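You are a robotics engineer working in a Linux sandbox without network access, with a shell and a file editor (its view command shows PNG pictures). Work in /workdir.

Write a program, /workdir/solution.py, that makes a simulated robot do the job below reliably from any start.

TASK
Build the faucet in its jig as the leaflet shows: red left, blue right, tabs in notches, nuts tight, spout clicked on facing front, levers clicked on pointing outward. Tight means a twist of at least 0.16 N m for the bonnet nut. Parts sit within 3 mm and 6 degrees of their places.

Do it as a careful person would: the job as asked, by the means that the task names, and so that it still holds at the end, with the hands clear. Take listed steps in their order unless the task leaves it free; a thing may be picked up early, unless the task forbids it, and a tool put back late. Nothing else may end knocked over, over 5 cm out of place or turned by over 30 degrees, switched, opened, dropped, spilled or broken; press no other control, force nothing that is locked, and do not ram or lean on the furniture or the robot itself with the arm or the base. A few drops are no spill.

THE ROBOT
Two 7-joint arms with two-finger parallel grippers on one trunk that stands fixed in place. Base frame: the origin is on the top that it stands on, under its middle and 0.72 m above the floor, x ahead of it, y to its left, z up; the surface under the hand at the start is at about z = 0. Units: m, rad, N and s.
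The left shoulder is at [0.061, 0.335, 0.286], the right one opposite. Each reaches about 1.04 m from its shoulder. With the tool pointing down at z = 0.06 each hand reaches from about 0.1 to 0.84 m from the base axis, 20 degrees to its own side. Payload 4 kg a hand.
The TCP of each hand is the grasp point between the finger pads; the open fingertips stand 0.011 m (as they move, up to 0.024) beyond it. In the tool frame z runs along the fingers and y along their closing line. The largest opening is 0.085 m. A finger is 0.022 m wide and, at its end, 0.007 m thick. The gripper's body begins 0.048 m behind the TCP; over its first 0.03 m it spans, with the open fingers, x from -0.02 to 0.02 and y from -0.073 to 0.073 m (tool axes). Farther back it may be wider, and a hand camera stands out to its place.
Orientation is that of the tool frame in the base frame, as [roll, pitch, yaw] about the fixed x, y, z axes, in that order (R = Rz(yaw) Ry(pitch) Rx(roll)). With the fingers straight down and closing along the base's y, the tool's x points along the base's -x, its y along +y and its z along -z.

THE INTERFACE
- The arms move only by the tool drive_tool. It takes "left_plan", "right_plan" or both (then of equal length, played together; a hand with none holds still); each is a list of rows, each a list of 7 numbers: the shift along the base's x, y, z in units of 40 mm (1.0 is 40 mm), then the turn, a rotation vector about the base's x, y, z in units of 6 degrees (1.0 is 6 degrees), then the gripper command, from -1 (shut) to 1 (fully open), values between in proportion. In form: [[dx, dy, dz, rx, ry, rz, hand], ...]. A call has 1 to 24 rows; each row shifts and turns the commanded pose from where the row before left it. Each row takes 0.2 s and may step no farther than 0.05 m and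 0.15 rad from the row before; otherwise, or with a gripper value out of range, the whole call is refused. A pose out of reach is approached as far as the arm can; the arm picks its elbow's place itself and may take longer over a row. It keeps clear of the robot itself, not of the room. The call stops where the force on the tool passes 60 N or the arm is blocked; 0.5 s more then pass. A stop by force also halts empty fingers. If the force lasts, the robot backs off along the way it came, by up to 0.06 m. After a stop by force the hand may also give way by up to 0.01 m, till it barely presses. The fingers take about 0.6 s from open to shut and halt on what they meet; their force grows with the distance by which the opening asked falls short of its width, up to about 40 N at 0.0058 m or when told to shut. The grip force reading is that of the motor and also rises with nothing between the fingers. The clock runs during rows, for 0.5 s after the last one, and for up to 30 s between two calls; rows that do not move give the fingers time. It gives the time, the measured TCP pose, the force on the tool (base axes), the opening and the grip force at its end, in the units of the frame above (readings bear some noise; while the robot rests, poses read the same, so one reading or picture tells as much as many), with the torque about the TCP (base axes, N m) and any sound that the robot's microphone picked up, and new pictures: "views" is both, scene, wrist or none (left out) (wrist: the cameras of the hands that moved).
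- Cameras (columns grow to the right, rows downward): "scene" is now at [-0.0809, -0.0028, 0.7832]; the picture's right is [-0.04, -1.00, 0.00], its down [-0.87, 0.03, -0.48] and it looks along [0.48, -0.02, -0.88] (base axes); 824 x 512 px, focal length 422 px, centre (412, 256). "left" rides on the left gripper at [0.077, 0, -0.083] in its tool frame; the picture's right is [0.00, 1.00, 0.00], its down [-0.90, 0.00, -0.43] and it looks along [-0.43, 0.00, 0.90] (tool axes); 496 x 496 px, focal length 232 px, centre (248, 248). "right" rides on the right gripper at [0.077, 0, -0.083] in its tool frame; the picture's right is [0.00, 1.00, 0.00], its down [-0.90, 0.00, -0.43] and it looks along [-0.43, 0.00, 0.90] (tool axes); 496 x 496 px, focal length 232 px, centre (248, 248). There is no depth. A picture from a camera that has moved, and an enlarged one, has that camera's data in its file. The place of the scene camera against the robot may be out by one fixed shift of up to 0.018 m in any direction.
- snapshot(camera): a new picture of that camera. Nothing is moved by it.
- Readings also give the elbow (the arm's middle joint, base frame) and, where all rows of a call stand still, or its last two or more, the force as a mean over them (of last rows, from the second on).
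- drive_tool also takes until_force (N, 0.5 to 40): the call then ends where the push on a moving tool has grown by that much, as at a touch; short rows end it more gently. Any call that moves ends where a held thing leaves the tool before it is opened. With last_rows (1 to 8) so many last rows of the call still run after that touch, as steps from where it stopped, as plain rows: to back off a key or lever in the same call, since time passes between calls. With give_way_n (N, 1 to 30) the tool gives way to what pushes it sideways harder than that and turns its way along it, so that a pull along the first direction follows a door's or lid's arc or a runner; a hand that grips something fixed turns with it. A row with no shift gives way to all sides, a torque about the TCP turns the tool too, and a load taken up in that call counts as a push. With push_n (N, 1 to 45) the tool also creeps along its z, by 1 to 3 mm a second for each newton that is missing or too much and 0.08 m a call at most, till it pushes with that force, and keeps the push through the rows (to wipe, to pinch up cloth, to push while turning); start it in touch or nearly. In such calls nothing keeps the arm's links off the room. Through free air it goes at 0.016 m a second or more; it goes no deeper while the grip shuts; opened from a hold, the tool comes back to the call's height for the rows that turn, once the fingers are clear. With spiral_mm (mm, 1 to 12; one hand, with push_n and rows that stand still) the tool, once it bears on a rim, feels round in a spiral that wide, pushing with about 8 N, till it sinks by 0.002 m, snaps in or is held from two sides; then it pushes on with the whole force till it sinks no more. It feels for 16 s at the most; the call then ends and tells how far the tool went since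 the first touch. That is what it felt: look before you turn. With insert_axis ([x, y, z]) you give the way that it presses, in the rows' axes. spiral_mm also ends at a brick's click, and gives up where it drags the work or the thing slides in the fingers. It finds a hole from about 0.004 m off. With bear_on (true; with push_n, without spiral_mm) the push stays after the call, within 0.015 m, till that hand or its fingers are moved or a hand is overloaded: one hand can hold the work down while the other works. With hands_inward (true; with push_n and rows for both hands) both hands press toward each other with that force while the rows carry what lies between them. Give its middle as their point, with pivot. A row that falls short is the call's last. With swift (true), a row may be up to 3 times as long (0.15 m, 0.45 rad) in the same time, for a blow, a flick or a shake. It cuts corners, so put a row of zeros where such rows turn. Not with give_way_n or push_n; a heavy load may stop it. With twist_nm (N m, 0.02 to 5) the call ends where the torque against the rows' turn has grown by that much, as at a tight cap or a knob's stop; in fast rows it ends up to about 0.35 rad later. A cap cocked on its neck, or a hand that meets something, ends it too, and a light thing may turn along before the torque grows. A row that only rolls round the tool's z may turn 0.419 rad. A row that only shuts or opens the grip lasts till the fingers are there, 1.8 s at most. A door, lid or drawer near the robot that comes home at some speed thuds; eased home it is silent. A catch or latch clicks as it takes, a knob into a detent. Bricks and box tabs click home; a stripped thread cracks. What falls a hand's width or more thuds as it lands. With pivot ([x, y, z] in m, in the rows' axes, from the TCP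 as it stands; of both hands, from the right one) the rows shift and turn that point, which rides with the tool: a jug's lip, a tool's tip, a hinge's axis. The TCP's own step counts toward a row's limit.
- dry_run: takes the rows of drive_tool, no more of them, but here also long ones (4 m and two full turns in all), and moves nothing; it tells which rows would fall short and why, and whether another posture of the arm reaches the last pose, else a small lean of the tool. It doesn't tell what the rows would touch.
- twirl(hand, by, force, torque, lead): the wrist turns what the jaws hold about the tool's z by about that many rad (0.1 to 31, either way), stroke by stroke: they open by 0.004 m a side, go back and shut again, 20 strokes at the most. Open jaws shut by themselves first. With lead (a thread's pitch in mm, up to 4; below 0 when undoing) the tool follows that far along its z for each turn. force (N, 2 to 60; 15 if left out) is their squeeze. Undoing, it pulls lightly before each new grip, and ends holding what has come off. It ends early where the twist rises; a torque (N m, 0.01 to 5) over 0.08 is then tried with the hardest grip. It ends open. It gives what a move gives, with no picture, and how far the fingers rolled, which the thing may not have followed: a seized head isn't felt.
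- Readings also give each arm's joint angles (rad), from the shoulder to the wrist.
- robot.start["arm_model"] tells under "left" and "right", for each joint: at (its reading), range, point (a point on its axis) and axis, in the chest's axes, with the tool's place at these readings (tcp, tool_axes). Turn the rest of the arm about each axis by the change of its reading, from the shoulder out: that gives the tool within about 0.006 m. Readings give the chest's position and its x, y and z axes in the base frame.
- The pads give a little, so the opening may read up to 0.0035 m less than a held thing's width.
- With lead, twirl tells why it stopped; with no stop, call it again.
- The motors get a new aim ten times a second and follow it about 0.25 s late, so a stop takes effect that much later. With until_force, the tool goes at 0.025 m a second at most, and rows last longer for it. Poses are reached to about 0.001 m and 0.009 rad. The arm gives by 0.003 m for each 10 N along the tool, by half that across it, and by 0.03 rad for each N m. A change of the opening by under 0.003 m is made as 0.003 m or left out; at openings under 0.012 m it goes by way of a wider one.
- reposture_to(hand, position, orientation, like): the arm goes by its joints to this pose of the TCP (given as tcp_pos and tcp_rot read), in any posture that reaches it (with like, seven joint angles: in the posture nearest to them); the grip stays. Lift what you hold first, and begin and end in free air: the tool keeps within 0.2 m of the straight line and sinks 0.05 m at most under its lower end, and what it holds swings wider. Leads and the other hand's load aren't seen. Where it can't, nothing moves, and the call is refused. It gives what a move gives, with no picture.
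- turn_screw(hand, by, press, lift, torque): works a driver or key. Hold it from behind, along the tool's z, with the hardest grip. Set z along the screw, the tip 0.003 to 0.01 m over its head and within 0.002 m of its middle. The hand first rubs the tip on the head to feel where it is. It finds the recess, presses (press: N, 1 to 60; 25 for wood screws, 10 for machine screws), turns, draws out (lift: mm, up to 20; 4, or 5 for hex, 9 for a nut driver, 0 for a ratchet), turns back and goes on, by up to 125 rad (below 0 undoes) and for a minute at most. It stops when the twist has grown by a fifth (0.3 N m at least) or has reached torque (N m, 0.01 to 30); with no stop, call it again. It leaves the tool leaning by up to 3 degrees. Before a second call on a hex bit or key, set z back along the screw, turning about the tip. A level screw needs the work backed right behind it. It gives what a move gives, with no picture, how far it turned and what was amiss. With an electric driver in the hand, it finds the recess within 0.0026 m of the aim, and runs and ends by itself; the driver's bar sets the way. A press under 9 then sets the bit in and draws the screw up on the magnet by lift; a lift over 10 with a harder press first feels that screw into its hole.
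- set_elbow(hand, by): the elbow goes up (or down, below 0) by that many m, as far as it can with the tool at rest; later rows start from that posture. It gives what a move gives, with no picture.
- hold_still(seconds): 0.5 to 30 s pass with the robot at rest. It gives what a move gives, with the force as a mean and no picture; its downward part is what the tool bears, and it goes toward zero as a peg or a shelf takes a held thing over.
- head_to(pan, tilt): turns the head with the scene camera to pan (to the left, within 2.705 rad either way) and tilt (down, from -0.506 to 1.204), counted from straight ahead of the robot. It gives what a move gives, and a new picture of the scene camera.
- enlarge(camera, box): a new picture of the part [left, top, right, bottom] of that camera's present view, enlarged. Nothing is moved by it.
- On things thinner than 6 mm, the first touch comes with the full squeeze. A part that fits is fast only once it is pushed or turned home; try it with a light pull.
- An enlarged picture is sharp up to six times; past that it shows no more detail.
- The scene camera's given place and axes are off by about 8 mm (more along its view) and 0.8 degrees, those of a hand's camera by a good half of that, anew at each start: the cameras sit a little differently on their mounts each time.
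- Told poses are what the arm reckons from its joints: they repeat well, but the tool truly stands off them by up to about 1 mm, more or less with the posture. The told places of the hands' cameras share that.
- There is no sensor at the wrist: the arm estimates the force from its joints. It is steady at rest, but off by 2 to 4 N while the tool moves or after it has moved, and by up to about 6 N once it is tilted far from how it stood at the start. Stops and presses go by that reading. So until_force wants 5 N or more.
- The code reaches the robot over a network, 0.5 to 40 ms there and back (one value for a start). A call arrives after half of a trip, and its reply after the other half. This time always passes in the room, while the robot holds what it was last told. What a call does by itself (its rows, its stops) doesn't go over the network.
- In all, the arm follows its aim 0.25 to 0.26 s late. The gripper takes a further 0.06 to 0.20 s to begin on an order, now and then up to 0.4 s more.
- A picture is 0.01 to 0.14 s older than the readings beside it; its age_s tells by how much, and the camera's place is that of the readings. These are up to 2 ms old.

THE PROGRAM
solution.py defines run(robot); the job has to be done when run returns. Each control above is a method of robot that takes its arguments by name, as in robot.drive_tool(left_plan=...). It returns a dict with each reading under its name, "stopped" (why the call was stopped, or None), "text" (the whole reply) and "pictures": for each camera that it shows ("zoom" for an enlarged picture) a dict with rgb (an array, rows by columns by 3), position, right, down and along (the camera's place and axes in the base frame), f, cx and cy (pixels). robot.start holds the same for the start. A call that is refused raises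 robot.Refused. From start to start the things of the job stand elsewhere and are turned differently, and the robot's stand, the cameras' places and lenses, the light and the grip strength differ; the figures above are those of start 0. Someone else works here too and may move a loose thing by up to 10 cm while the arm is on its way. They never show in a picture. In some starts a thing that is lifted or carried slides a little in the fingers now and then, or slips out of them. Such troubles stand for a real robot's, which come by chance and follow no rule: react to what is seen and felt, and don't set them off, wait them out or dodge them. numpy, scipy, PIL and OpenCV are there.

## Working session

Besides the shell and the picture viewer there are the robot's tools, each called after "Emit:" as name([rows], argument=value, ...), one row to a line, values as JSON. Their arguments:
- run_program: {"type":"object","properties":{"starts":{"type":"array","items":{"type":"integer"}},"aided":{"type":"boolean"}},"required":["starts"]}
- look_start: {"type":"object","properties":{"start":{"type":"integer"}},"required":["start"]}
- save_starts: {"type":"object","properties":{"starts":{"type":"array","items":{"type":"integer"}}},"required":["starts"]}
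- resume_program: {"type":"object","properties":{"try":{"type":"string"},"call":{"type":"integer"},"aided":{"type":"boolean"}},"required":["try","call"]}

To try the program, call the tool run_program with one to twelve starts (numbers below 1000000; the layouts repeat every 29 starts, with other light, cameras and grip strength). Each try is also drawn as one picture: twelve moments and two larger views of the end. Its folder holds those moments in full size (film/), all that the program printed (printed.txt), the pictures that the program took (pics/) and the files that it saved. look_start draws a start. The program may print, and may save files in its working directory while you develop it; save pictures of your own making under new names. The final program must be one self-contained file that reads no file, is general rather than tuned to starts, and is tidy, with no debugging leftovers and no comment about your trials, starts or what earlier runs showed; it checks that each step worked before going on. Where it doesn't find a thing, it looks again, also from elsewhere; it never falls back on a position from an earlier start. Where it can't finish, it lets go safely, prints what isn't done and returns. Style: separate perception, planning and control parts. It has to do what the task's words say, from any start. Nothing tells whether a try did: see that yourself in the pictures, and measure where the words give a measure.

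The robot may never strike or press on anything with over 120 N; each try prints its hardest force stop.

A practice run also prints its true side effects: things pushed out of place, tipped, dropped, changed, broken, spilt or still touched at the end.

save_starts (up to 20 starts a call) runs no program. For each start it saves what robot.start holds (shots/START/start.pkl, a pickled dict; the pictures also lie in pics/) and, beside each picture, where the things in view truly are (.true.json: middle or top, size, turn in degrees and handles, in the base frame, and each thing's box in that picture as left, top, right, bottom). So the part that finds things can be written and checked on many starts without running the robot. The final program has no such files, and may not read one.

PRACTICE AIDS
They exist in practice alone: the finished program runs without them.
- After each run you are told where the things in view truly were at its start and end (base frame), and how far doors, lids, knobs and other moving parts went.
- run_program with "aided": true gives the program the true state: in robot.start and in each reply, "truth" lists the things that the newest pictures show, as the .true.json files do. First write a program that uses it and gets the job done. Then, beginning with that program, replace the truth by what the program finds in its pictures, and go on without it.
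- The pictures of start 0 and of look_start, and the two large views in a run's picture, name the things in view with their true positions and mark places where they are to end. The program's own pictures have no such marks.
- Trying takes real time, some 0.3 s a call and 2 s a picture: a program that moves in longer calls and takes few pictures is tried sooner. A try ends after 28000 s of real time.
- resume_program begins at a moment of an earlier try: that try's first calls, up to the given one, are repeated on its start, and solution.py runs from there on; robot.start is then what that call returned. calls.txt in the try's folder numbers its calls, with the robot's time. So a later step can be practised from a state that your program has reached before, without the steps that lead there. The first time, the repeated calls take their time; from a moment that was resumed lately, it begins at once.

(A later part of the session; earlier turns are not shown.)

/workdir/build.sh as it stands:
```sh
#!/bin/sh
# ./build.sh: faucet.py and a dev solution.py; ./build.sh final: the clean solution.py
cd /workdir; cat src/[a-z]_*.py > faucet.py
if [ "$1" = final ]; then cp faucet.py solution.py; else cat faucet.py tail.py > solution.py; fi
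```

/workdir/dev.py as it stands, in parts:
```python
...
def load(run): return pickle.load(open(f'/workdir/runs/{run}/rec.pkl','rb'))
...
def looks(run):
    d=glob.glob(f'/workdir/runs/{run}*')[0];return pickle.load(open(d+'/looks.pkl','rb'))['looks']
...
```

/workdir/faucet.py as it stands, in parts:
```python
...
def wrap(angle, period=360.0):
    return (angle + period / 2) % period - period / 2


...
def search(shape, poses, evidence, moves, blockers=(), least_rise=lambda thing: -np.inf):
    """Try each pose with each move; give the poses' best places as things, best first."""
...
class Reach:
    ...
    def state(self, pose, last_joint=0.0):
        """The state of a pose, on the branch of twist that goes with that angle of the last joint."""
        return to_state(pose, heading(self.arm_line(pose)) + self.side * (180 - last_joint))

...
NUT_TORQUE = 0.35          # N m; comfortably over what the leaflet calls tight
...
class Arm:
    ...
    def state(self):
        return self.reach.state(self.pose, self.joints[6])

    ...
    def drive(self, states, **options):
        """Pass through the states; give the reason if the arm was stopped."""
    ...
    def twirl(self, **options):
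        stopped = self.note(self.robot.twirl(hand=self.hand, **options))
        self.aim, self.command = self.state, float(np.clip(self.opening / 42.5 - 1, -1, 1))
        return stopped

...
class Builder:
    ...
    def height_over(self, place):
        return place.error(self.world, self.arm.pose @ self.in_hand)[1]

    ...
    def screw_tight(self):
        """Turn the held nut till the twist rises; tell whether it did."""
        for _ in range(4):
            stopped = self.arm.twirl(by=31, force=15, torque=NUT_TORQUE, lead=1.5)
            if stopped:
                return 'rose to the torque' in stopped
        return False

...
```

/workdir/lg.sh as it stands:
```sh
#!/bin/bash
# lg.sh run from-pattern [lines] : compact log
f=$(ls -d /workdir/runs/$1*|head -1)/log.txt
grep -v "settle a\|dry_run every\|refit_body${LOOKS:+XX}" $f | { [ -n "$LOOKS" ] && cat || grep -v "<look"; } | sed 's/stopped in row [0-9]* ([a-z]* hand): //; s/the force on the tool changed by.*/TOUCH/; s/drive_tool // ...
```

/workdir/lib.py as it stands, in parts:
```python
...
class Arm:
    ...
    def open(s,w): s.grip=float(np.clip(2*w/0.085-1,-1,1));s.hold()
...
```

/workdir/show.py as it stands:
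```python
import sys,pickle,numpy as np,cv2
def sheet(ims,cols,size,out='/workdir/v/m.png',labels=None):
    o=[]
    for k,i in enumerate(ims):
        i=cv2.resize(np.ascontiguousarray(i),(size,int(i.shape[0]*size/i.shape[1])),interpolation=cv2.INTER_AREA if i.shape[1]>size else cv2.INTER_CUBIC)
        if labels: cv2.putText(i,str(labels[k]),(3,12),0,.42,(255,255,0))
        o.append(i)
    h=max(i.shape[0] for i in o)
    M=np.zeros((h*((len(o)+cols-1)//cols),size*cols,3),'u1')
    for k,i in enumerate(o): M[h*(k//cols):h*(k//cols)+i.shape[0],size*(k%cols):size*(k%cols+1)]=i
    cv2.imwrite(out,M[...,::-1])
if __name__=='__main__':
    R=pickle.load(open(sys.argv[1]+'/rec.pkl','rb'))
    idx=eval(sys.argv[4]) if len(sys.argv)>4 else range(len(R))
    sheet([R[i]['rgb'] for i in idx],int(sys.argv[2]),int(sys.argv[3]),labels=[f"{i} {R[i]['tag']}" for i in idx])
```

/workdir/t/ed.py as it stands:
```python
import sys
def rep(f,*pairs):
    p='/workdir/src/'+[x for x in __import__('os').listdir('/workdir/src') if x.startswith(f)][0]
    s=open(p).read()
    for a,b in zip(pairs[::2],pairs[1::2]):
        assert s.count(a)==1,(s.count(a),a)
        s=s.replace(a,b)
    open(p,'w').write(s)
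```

```bash
cd /workdir && ./lg.sh 039_start1032 "fill right bell" 75 | grep -v "quality\|locate\|ELBOW" | cut -c1-150 | head -52; echo; grep -h "<examine" runs/039_start1044/log.txt | head -3 | cut -c1-150; export OPENBLAS_NUM_THREADS=1 PYTHONPATH=$PYTHONPATH:/workdir:/workdir/t; cat > t/t_cyaw.py <<'EOF'
from dev import *
import glob
for d in sorted(sum([glob.glob(f'runs/{r}_start*') for r in sys.argv[1:]],[])):
    L=pickle.load(open(d+'/looks.pkl','rb'))['looks'];o=[]
    for n in('red valve cartridge','blue valve cartridge'):
        y={}
        for z in L:
            for t in z['truth'] or []:
                if t['name']==n and len(z['filled'])>=2: y[len(z['filled'])]=int(wrap(t['yaw'],180))
        o.append([y.get(k) for k in(2,4,6,11)]+[y[max(y)]])
    rod=[t['tilt'] for z in L for t in z['truth'] or [] if t['name']=='lift rod'][-1]
    print(d[5:],*o,'rod',rod)
EOF
python3 t/t_cyaw.py 033 039
```

```text
 306 fill right bell ==================== t 663.6 cpu 72.45 wait 972.3
 306 inspect
 311 <plan_step mounts True cost 1.85 w 44.2 lean 0.18 open 58.2 58.2 [212.7 170.1 33.6 12.8 15.3 140.1] [374. 58.4 97.8 10. 17.4 150.5] 
 311 take
 312 grip 58.3
 317 . {'until_force': 9} t 678.0 [211.1 169.9 33.2] F [-2.3 -1.3 -0.9] w 58.3 None 
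 320 grip 44.8
 320 <take opening 44.8 of 44.2 
 322 carry
 325 <fit_in_hand 1 0.68 change [-0.9 0.1 0.3] [0.1 -1.6 -0.1] ERR[-1.3 1.3 0.1 1.6 0. ] 
 325 insert
 326 <hold_at miss [0.2 -0.1 0.6] [-0.2 -0.2 0. ] 
 327 . {'until_force': 6} t 691.4 [372.4 59.4 118.9] F [-0.9 -2.1 -0.2] w 44.8 TOUCH
 327 <push_on at [1.4 21.3 0.2 0. ] 
 328 <fit_in_hand 1 0.43 change [-9.6 -0.2 3.6] [-0.6 -20.2 0.1] ERR[-6.1 3.8 -1.5 8.2 0. ] 
 329 <fit_in_hand 1 0.53 change [1.4 0.2 -0.1] [-0.9 3. 0. ] ERR[-5.8 3.8 -1.5 5.3 0. ] 
 332 <fit_in_hand 1 0.55 change [-0.5 -0.3 0.1] [0.3 -0.5 0.1] ERR[-6.2 3.6 -1.5 5.7 0. ] 
 333 <hold_at miss [0.3 0.1 -0.5] [0.1 0.1 0. ] 
 334 . {'until_force': 6} t 698.8 [372. 59.6 131.5] F [-0.3 -1.3 -1.1] w 43.9 TOUCH
 334 <push_on at [0.6 30.7 0.2 0. ] 
 335 <fit_in_hand 1 0.47 change [-0.2 0.1 1.9] [-0. -1. -0.] ERR[-6.6 4.5 -5.2 -0.7 0. ] 
 336 . {'push_n': 8, 'spiral_mm': 3} t 707.6 [366.1 62.5 118.5] F [-0.4 -0.6 -0.8] w 43.6 it sank and bears again, or is held from 
 337 . {'until_force': 6} t 708.6 [366. 62.6 118.2] F [-0.6 -0.6 -0.8] w 43.6 TOUCH
 337 <push_on at [6.4 15.5 0.9 0. ] 
 340 <fit_in_hand 1 0.45 change [-2. -0.4 -0.9] [0.6 -12.6 0.8] ERR[-4.8 3.9 -4.3 3.7 0. ] 
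 341 <hold_at miss [0.1 -0.1 0.4] [0.2 -0.2 0.1] 
 342 . {'until_force': 6} t 715.5 [365.4 62.5 129.7] F [-0.5 -1.3 0.5] w 43.6 TOUCH
 342 <push_on at [0.3 27.9 0.3 0. ] 
 343 <fit_in_hand 1 0.47 change [0.4 0. -0.5] [0.1 -0.8 0. ] ERR[-3.9 2.7 -5.6 -1.8 0. ] 
 344 . {'push_n': 8, 'spiral_mm': 3} t 724.8 [361.3 64.4 120.1] F [0.1 -1.4 -0.3] w 43.9 it sank and bears again, or is held from 
 345 . {'until_force': 6} t 725.8 [361.2 64.5 120. ] F [-0.3 -1.6 -0.3] w 43.9 TOUCH
 345 <push_on at [3.9 18.8 1. 0. ] 
 348 <fit_in_hand 1 0.49 change [-7.6 -0.4 -1. ] [0.5 -22.5 1.2] ERR[-5. 3.4 -6.1 8.8 0. ] 
 349 <fit_in_hand 1 0.53 change [0.5 -0. -0.2] [0.2 0.1 0.3] ERR[-4.7 3.1 -5.8 8.7 0. ] 
 351 <hold_at miss [0.2 -0.3 -0.2] [-0. -0. 0.] 
 352 . {'until_force': 6} t 735.9 [358.4 67.4 125.3] F [1. -0.8 -1.8] w 43.9 TOUCH
 352 <push_on at [0.7 25.7 0.3 0. ] 
 353 <fit_in_hand 1 0.49 change [-0.4 0.4 1.7] [-0.2 -8.7 -1. ] ERR[-1. 1.1 -8.2 3.6 0. ] 
 354 . {'push_n': 8, 'spiral_mm': 3} t 742.0 [360.2 67.7 119.1] F [0.7 -2.3 -1.4] w 43.9 it sank and bears again, or is held from ['left hand out of r
 355 . {'until_force': 6} t 743.0 [358.7 66.6 118.4] F [5.7 2.1 2.9] w 43.9 TOUCH
 355 <push_on at [5.4 16.9 8.6 0. ] 
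 358 <fit_in_hand 1 0.35 change [16. 0. 8.6] [0.4 37.8 0.5] ERR[-1.4 1.3 -6.1 2.3 0. ] 
 359 <fit_in_hand 1 0.38 change [-0.6 0.2 0. ] [-0.1 -0.9 0. ] ERR[-1.7 1.3 -6.3 1.4 0. ] 
 359 SETBACK insert the part does not go on to its place
 359 make_safe
 361 set_down
 365 <fit_in_hand 1 0.35 change [0.3 -0.2 0.2] [0.6 1.4 0.1] ERR[-1.4 1.4 -6.6 3. 0. ] 
 368 <hold_at miss [-0.1 0.2 0.1] [0.1 0.1 0.3] 
 369 . {'until_force': 5} t 758.5 [463.6 217.3 45.5] F [0.3 -0.1 -1.3] w 43.9 None 
 371 inspect
 378 <plan_step mounts True cost 0.52 w 44.2 lean 0.19 open 58.2 58.2 [464. 214.5 34.6 0. 0. 164.5] [369.1 61.7 98.7 0.2 0. 135.3] 
 378 take

  74   <examine True off place [ 0.7  0.8  0.2 -0.2] fast True ERR[-0.7  0.2  0.9  0.  -0.3] (5.9s)
 194   <examine True off place [ 0.6  0.2  0.2 -0.1] fast True ERR[-1.2 -0.5  0.1  0.   0.6] (4.0s)
 225   <examine True off place [1.3 0.1 0.2 0. ] fast False ERR[-0.4 -0.   0.   0.   0. ] (4.8s)
033_start201 [0, 1, 0, 1, 1] [0, 0, 0, 0, 0] rod 3
033_start202 [0, 1, 1, 0, 0] [0, 0, 0, 0, 0] rod 4
033_start203 [0, 1, 0, 0, 0] [-1, 0, -1, -1, -1] rod 0
033_start204 [0, 0, 1, 0, 0] [0, 1, 1, 1, 1] rod 4
033_start205 [-1, 0, 0, 0, 0] [0, 1, 1, 1, 1] rod 4
033_start206 [0, 0, 0, 0, 0] [0, 1, 1, 1, 1] rod 0
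033_start207 [0, 0, 0, 0, 0] [-1, 0, -1, -1, -1] rod 4
033_start208 [0, 1, 1, 0, 1] [-1, 0, 0, -1, 0] rod 0
033_start209 [0, 0, 0, 0, 0] [0, 0, -1, -1, -1] rod 4
033_start210 [0, 0, 0, 0, 0] [0, 1, 1, 1, 0] rod 4
033_start211 [0, 0, 0, 0, 0] [1, 1, 1, 0, 0] rod 4
033_start212 [0, 0, 0, 0, 0] [0, 1, 1, 1, 0] rod 0
039_start1032 [0, 1, 1, 1, 0] [0, 1, 1, 1, 0] rod 4
039_start1035 [0, 0, 0, 0, 0] [-1, 0, -1, -1, -1] rod 4
039_start1036 [1, 1, 1, 1, 1] [0, 0, 0, 0, 0] rod 4
039_start1037 [0, 0, 0, 0, 0] [2, 3, 2, 2, 2] rod 5
039_start1040 [0, 1, 0, 0, 0] [0, 0, 0, 0, 0] rod 5
039_start1041 [-1, 0, 0, 0, -1] [-1, 0, 0, 0, -1] rod 0
039_start1042 [-1, 0, 0, -1, -1] [0, 1, 1, 0, 0] rod 4
039_start1043 [-1, 0, 0, -1, -1] [0, 0, 0, 0, 0] rod 5
039_start1044 [0, -5, -5, -5, -5] [-1, 0, -1, -1, -1] rod 4
039_start1045 [0, 0, 0, 0, 0] [0, 0, 0, 0, -1] rod 1
039_start1046 [0, 0, 0, 0, -1] [0, 1, 0, 0, -1] rod 3
039_start1047 [0, 0, 0, 0, 0] [-1, 0, 0, 0, 0] rod 4
```

```bash
cd /workdir && export OPENBLAS_NUM_THREADS=1 PYTHONPATH=$PYTHONPATH:/workdir:/workdir/t; ./lg.sh 039_start1044 "fill left ring" 60 | grep -v "quality\|locate\|ELBOW" | cut -c1-150 | head -22; python3 - <<'EOF'
from dev import *
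for z in looks('039_start1044'):
    if 190<z['calls']<240: print(z['calls'],[(t['yaw'],t['tilt'],t['centre']) for t in z['truth'] if t['name']=='red valve cartridge'])
EOF
```

```text
 194 fill left ring ==================== t 274.3 cpu 73.99 wait 290.97
 194 inspect
 199 <plan_step mounts True cost 1.09 w 23.2 lean 0.23 open 37.2 37.2 [170.7 -79.6 42.8 -8.6 5. -120.1] [330.1 -59.8 112.2 -7.2 7.2 -135.3] 
 199 take
 200 grip 37.6
 205 . {'until_force': 9} t 290.2 [171.7 -79.3 42.9] F [-0.8 1.3 1.4] w 37.6 None 
 208 grip 22.4
 208 <take opening 22.4 of 23.2 
 210 carry
 213 <fit_in_hand 1 0.68 change [0.2 0.4 0.5] [-0. -0.1 0. ] ERR[-0.8 -0.9 -0.6 -0.5 0. ] 
 213 insert
 215 <hold_at miss [-0.1 0.2 0.8] [-0.2 -0.3 0.1] 
 216 . {'until_force': 6} t 302.6 [330.5 -58.9 112.8] F [-0.7 -0.4 1.8] w 21.9 None 
 216 <push_on at [0.8 -0.3 0.4 0. ] 
 216 drive_home
 218 examine
 225 <examine True off place [1.3 0.1 0.2 0. ] fast False ERR[-0.4 -0. 0. 0. 0. ] (4.8s)
 225 fill right ring ==================== t 315.8 cpu 79.7 wait 338.64
 225 inspect
 231 <plan_step mounts True cost 1.12 w 23.2 lean 0.25 open 37.2 37.2 [170.7 -14.5 44. -8.7 5. -119.9] [433.2 -60.8 111.9 -5.2 8.8 -150.3] 
 231 take
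 232 grip 37.6
192 [(180.0, 0, [0.328, -0.062, 0.094])]
194 [(180.0, 0, [0.328, -0.062, 0.094])]
196 [(180.0, 0, [0.328, -0.062, 0.094])]
198 [(180.0, 0, [0.328, -0.062, 0.094])]
203 [(180.0, 0, [0.328, -0.062, 0.094])]
213 [(180.0, 0, [0.328, -0.062, 0.094])]
222 [(180.0, 0, [0.328, -0.062, 0.094])]
225 [(180.0, 0, [0.328, -0.062, 0.094])]
228 [(180.0, 0, [0.328, -0.062, 0.094])]
230 [(180.0, 0, [0.328, -0.062, 0.094])]
235 [(180.0, 0, [0.328, -0.062, 0.094])]
```

```bash
cd /workdir && export OPENBLAS_NUM_THREADS=1 PYTHONPATH=$PYTHONPATH:/workdir:/workdir/t; ./lg.sh 039_start1044 "fill left nut" 60 | grep -v "quality\|locate\|ELBOW" | cut -c1-170 | head -22 | tail -14; python3 - <<'EOF'
from dev import *
for z in looks('039_start1044'):
    if 240<z['calls']<300: print(z['calls'],[(t['yaw']) for t in z['truth'] if t['name']=='red valve cartridge'],end=' ')
EOF
python3 t/t_cyaw.py 030 031 032 034 035 2>&1 | grep -E '[\[ -][3-9][],]'
```

```text
 280 carry
 283 <fit_in_hand 1 0.73 change [-0.5 0.4 0. ] [0.5 -0.9 -0.2] ERR[-0.3 -0.8 0.8 1.2 0.4] 
 283 insert
 287 <hold_at miss [-0.3 0.5 0. ] [0.1 0.4 0. ] 
 288 . {'until_force': 6} t 398.3 [328.3 -61.1 117.3] F [0.9 0.8 -1.3] w 30.8 TOUCH
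 288 <push_on at [0.8 9.1 0.4 0. ] 
 289 <fit_in_hand 1 0.61 change [0.1 0.2 0.6] [0.1 -0.2 -0. ] ERR[-0.2 -0.7 0.7 0.9 0.4] 
 292 <fit_in_hand 1 0.77 change [-0.3 -0.2 0. ] [-0.1 -0. -0. ] ERR[-0.1 -0.9 0.3 0.8 0.5] 
 296 <hold_at miss [-0.5 0.1 0.2] [-0.1 0.6 -0. ] 
 297 . {'until_force': 6} t 408.0 [327.8 -61.7 116.6] F [0.3 -0.2 -1.5] w 30.8 TOUCH
 297 <push_on at [0. 7.9 0.6 0. ] 
 297 drive_home
 298 . twirl {'by': 31, 'force': 15, 'torque': 0.35, 'lead': 1.5} t 473.3 [327.2 -61.3 118.4] F [0.8 0.3 -0.1] w 47.3 None 
 299 . twirl {'by': 31, 'force': 15, 'torque': 0.35, 'lead': 1.5} t 519.4 [326.8 -61.2 121.5] F [-0.4 2.1 -2.2] w 8.8 the grip shut on nothing 
245 [180.0] 249 [180.0] 252 [180.0] 255 [180.0] 263 [-180.0] 265 [-180.0] 267 [-180.0] 269 [-180.0] 274 [-180.0] 283 [-180.0] 289 [-180.0] 292 [-180.0] 032_start152 [0, 0, 0, 0, 0] [0, -8, -8, -8, -8] rod 3
```

```bash
cd /workdir; ./lg.sh 039_start1044 "299 . twirl" 40 | grep -v "quality\|locate\|ELBOW" | cut -c1-170 | head -18; echo; ./lg.sh 032_start152 "fill right nut" 60 | grep -v "quality\|locate\|ELBOW" | cut -c1-170 | sed -n 12,22p; python3 - <<'EOF'
import glob,re
import numpy as np
for f in sorted(glob.glob('runs/03[0239]_*/log.txt')):
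    out=[];z0=None
    for l in open(f):
        m=re.search(r' t [\d.]+ \[([^\]]*)\] F .* w ([\d.]+) (.*)',l)
        if not m: continue
        p=np.array(m[1].split(),float)
        if 'twirl' in l:
            out.append('%.1f%s'%(p[2]-z0,'' if m[3].startswith('None') else 'T |' if 'rose to the torque' in m[3] else '['+m[3][:30]+'] |'))
        else: z0=p[2]
    print(f[5:-8].replace('start',''),*out,end=' ;; ')
EOF
```

```text
 299 . twirl {'by': 31, 'force': 15, 'torque': 0.35, 'lead': 1.5} t 519.4 [326.8 -61.2 121.5] F [-0.4 2.1 -2.2] w 8.8 the grip shut on nothing 
 301 examine
 307 <examine True off place [0.1 0.4 0.3 0. ] fast False ERR[-0.3 1.3 -0.5 0. 0.1] (5.2s)
 307 rework
 308 take
 309 grip 45.2
 314 . {'until_force': 9} t 540.5 [327.5 -62.5 108.4] F [0.9 0. -1.7] w 45.2 None 
 315 grip 30.8
 315 <take opening 30.8 of 31 
 319 <hold_at miss [-0.1 -1.1 -0.2] [-0.2 -0.2 -0.1] 
 320 . {'until_force': 6} t 545.8 [327.4 -61.9 108.5] F [-0.2 -1.1 -2. ] w 30.8 TOUCH
 320 <push_on at [1.3 0.7 0.3 0. ] 
 320 drive_home
 321 . twirl {'by': 31, 'force': 15, 'torque': 0.35, 'lead': 1.5} t 562.8 [328.2 -61.1 107.8] F [0.9 0.5 -1.8] w 47.3 the twist at the wrist rose to the torque asked for 
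 323 examine
 329 <examine True off place [0. -0.5 0.3 0. ] fast True ERR[-1.5 0.4 -0.3 0. -0.1] (6.5s)
 329 fill right nut ==================== t 575.8 cpu 97.83 wait 818.37
 329 inspect

 527 . {'until_force': 5} t 876.1 [479.3 -201.4 28.3] F [1. 0.7 2.1] w 30.7 None 
 529 inspect
 536 <plan_step mounts True cost 1.07 w 31 lean 0.19 open 45 45 [469.8 -207.2 26.9 -0. 0. -150. ] [430.6 -61.2 108.1 -0.2 0. -149.5] 
 536 take
 537 grip 45.1
 542 . {'until_force': 9} t 893.6 [469.5 -207.4 26.8] F [0.1 -0.6 0.3] w 45.1 None 
 543 grip 30.7
 543 <take opening 30.7 of 31 
 545 carry
 545 HOOK DROP after 216.62 [[470. -208. 58.]
 [470. -208. 164.]
030_15 -2.6 -3.4T | -2.7 -4.4T | ;; 030_18 -1.7 -2.6T | -1.0 -1.9T | ;; 030_29 -2.3 -2.8T | -3.3 -4.4T | ;; 030_40 -0.9 -1.3T | -2.0 -3.3T | ;; 030_49 -4.6 -5.3T | -2.4 -3.0T | ;; 030_53 ;; 030_57 0.0 0.1T | -0.2 -1.3T | ;; 030_65 -4.1 -5.7T | -4.1 -4.9T | ;; 030_68 -1.3 -1.8T | -3.7 -4.9T | ;; 030_77 -2.0 -2.6T | -0.4 -0.1T | ;; 032_130 -3.8 -4.5T | ;; 032_131 -5.0 -6.8T | -4.6 -5.4T | ;; 032_133 -0.5 -1.8T | -2.7 -3.2T | ;; 032_135 -1.6 -1.7T | -2.0 -2.5T | ;; 032_139 -1.2 -1.4T | -3.9 -3.9T | ;; 032_140 -3.5 -3.9T | -3.7 -5.0T | ;; 032_141 -1.1 -1.7T | -2.8 -3.3T | ;; 032_143 -2.6 -4.1T | -4.6 -5.5T | ;; 032_145 -2.1 -4.1T | -2.9 -3.3T | ;; 032_150 -3.0 -3.7T | -3.8 -5.1T | ;; 032_152 -2.5 -3.4T | -1.1 -1.6T | ;; 032_154 -1.2 -3.6T | 0.9 0.3 0.8 1.0 -2.8 -4.8T | ;; 033_201 -3.5 -3.5T | -1.7 -4.0T | ;; 033_202 -4.7 -6.1T | -5.8 -7.1T | ;; 033_203 -3.9 -5.9T | -2.6 -3.8T | ;; 033_204 -0.5 -2.1T | -3.8 -5.2T | ;; 033_205 -3.0 -4.0T | -3.6 -5.4T | ;; 033_206 -2.5 -2.8T | -2.2 -3.0T | ;; 033_207 -2.2 -2.7T | -1.5 -4.0T | ;; 033_208 -3.6 -4.7T | -1.9 -2.9T | ;; 033_209 -0.8 -1.8T | -2.8 -4.1T | ;; 033_210 -3.9 -6.1T | -3.3 -4.0T | ;; 033_211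 -3.4 -3.9T | -3.5 -3.9T | ;; 033_212 -2.3 -3.6T | -1.6 -1.5T | ;; 039_1032 -2.6 -4.3T | -1.0 -2.8T | ;; 039_1035 -2.6 -2.8T | -2.9 -4.8T | ;; 039_1036 -3.1 -3.5T | -3.0 -4.3T | ;; 039_1037 -1.6 -2.1T | -2.7 -5.0T | ;; 039_1040 -2.2 -2.4T | -1.6 -2.1T | ;; 039_1041 -4.5 -6.5T | -4.9 -6.3T | ;; 039_1042 -3.2 -4.1T | -3.3 -4.7T | ;; 039_1043 -3.5 -3.8T | -3.3 -4.3T | ;; 039_1044 1.8 4.9[the grip shut on nothing ] | -0.7T | -1.4 -1.9T | ;; 039_1045 -0.8 -3.0T | -2.4 -4.8T | ;; 039_1046 -1.9 -2.4T | -3.1 -2.7T | ;; 039_1047 -2.3 -2.3T | -1.4 -2.2T | ;; 
```

```bash
cd /workdir && export OPENBLAS_NUM_THREADS=1 PYTHONPATH=$PYTHONPATH:/workdir:/workdir/t; python3 - <<'EOF'
from dev import *
last=None
for z in looks('032_start152'):
    for t in z['truth'] or []:
        if t['name']=='blue valve cartridge':
            k=(int(wrap(t['yaw'],180)),t['tilt'],t['centre'][2])
            if k!=last: print(z['calls'],len(z['filled']),k,end=' | ')
            last=k
EOF
echo; ./lg.sh 032_start154 "fill right nut" 400 | grep "twirl\|<examine\|push_on" | cut -c1-150 | head -12
```

```text
9 0 (-44, 0, 0.042) | 239 1 (0, 0, 0.132) | 260 1 (0, 0, 0.094) | 390 3 (-8, 90, 0.009) | 
 421 <push_on at [0.5 12.8 0.1 0. ] 
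 428 <push_on at [0.1 13.9 0.6 0. ] 
 431 <push_on at [3. 13.9 1.1 0. ] 
 439 <push_on at [0.3 14.2 0. 0. ] 
 442 <push_on at [3.1 13.2 0.9 0. ] 
 447 <push_on at [0.2 43.5 0.1 0. ] 
 450 <push_on at [2.7 13.9 0.6 0. ] 
 487 <push_on at [1.1 43.3 0.1 0. ] 
 494 <push_on at [0.7 14.5 0.1 0. ] 
 497 <push_on at [2.1 13.9 1.3 0. ] 
 503 <push_on at [0.6 14.2 0.1 0. ] 
 506 <push_on at [1.6 13.9 0.3 0. ] 
```

```bash
cd /workdir/t && cat > e63.py <<'EOF'
from ed import rep
rep('e','''    def screw_tight(self):
        """Turn the held nut till the twist rises; tell whether it did."""
        for _ in range(4):
            stopped = self.arm.twirl(by=31, force=15, torque=NUT_TORQUE, lead=1.5)
            if stopped:
                return 'rose to the torque' in stopped
        return False
''','''    def screw_tight(self, place):
        """Turn the held nut till the twist rises; tell whether it did.

        The jaws creep up the nut, so after every few strokes they are set to where they grip it at home.
        """
        arm = self.arm
        low = arm.state[:5] - [0, 0, self.height_over(place), 0, 0]
        for _ in range(10):
            stopped = arm.twirl(by=8, force=15, torque=NUT_TORQUE, lead=1.5)
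            if stopped:
                return 'rose to the torque' in stopped
            arm.drive([np.r_[low, arm.aim[5]]])
        return False
''',"self.screw_tight()","self.screw_tight(place)")
EOF
python3 e63.py && cd .. && ./build.sh && mkdir -p t/src_040 && cp src/* t/src_040/
```

```text
(no output)
```

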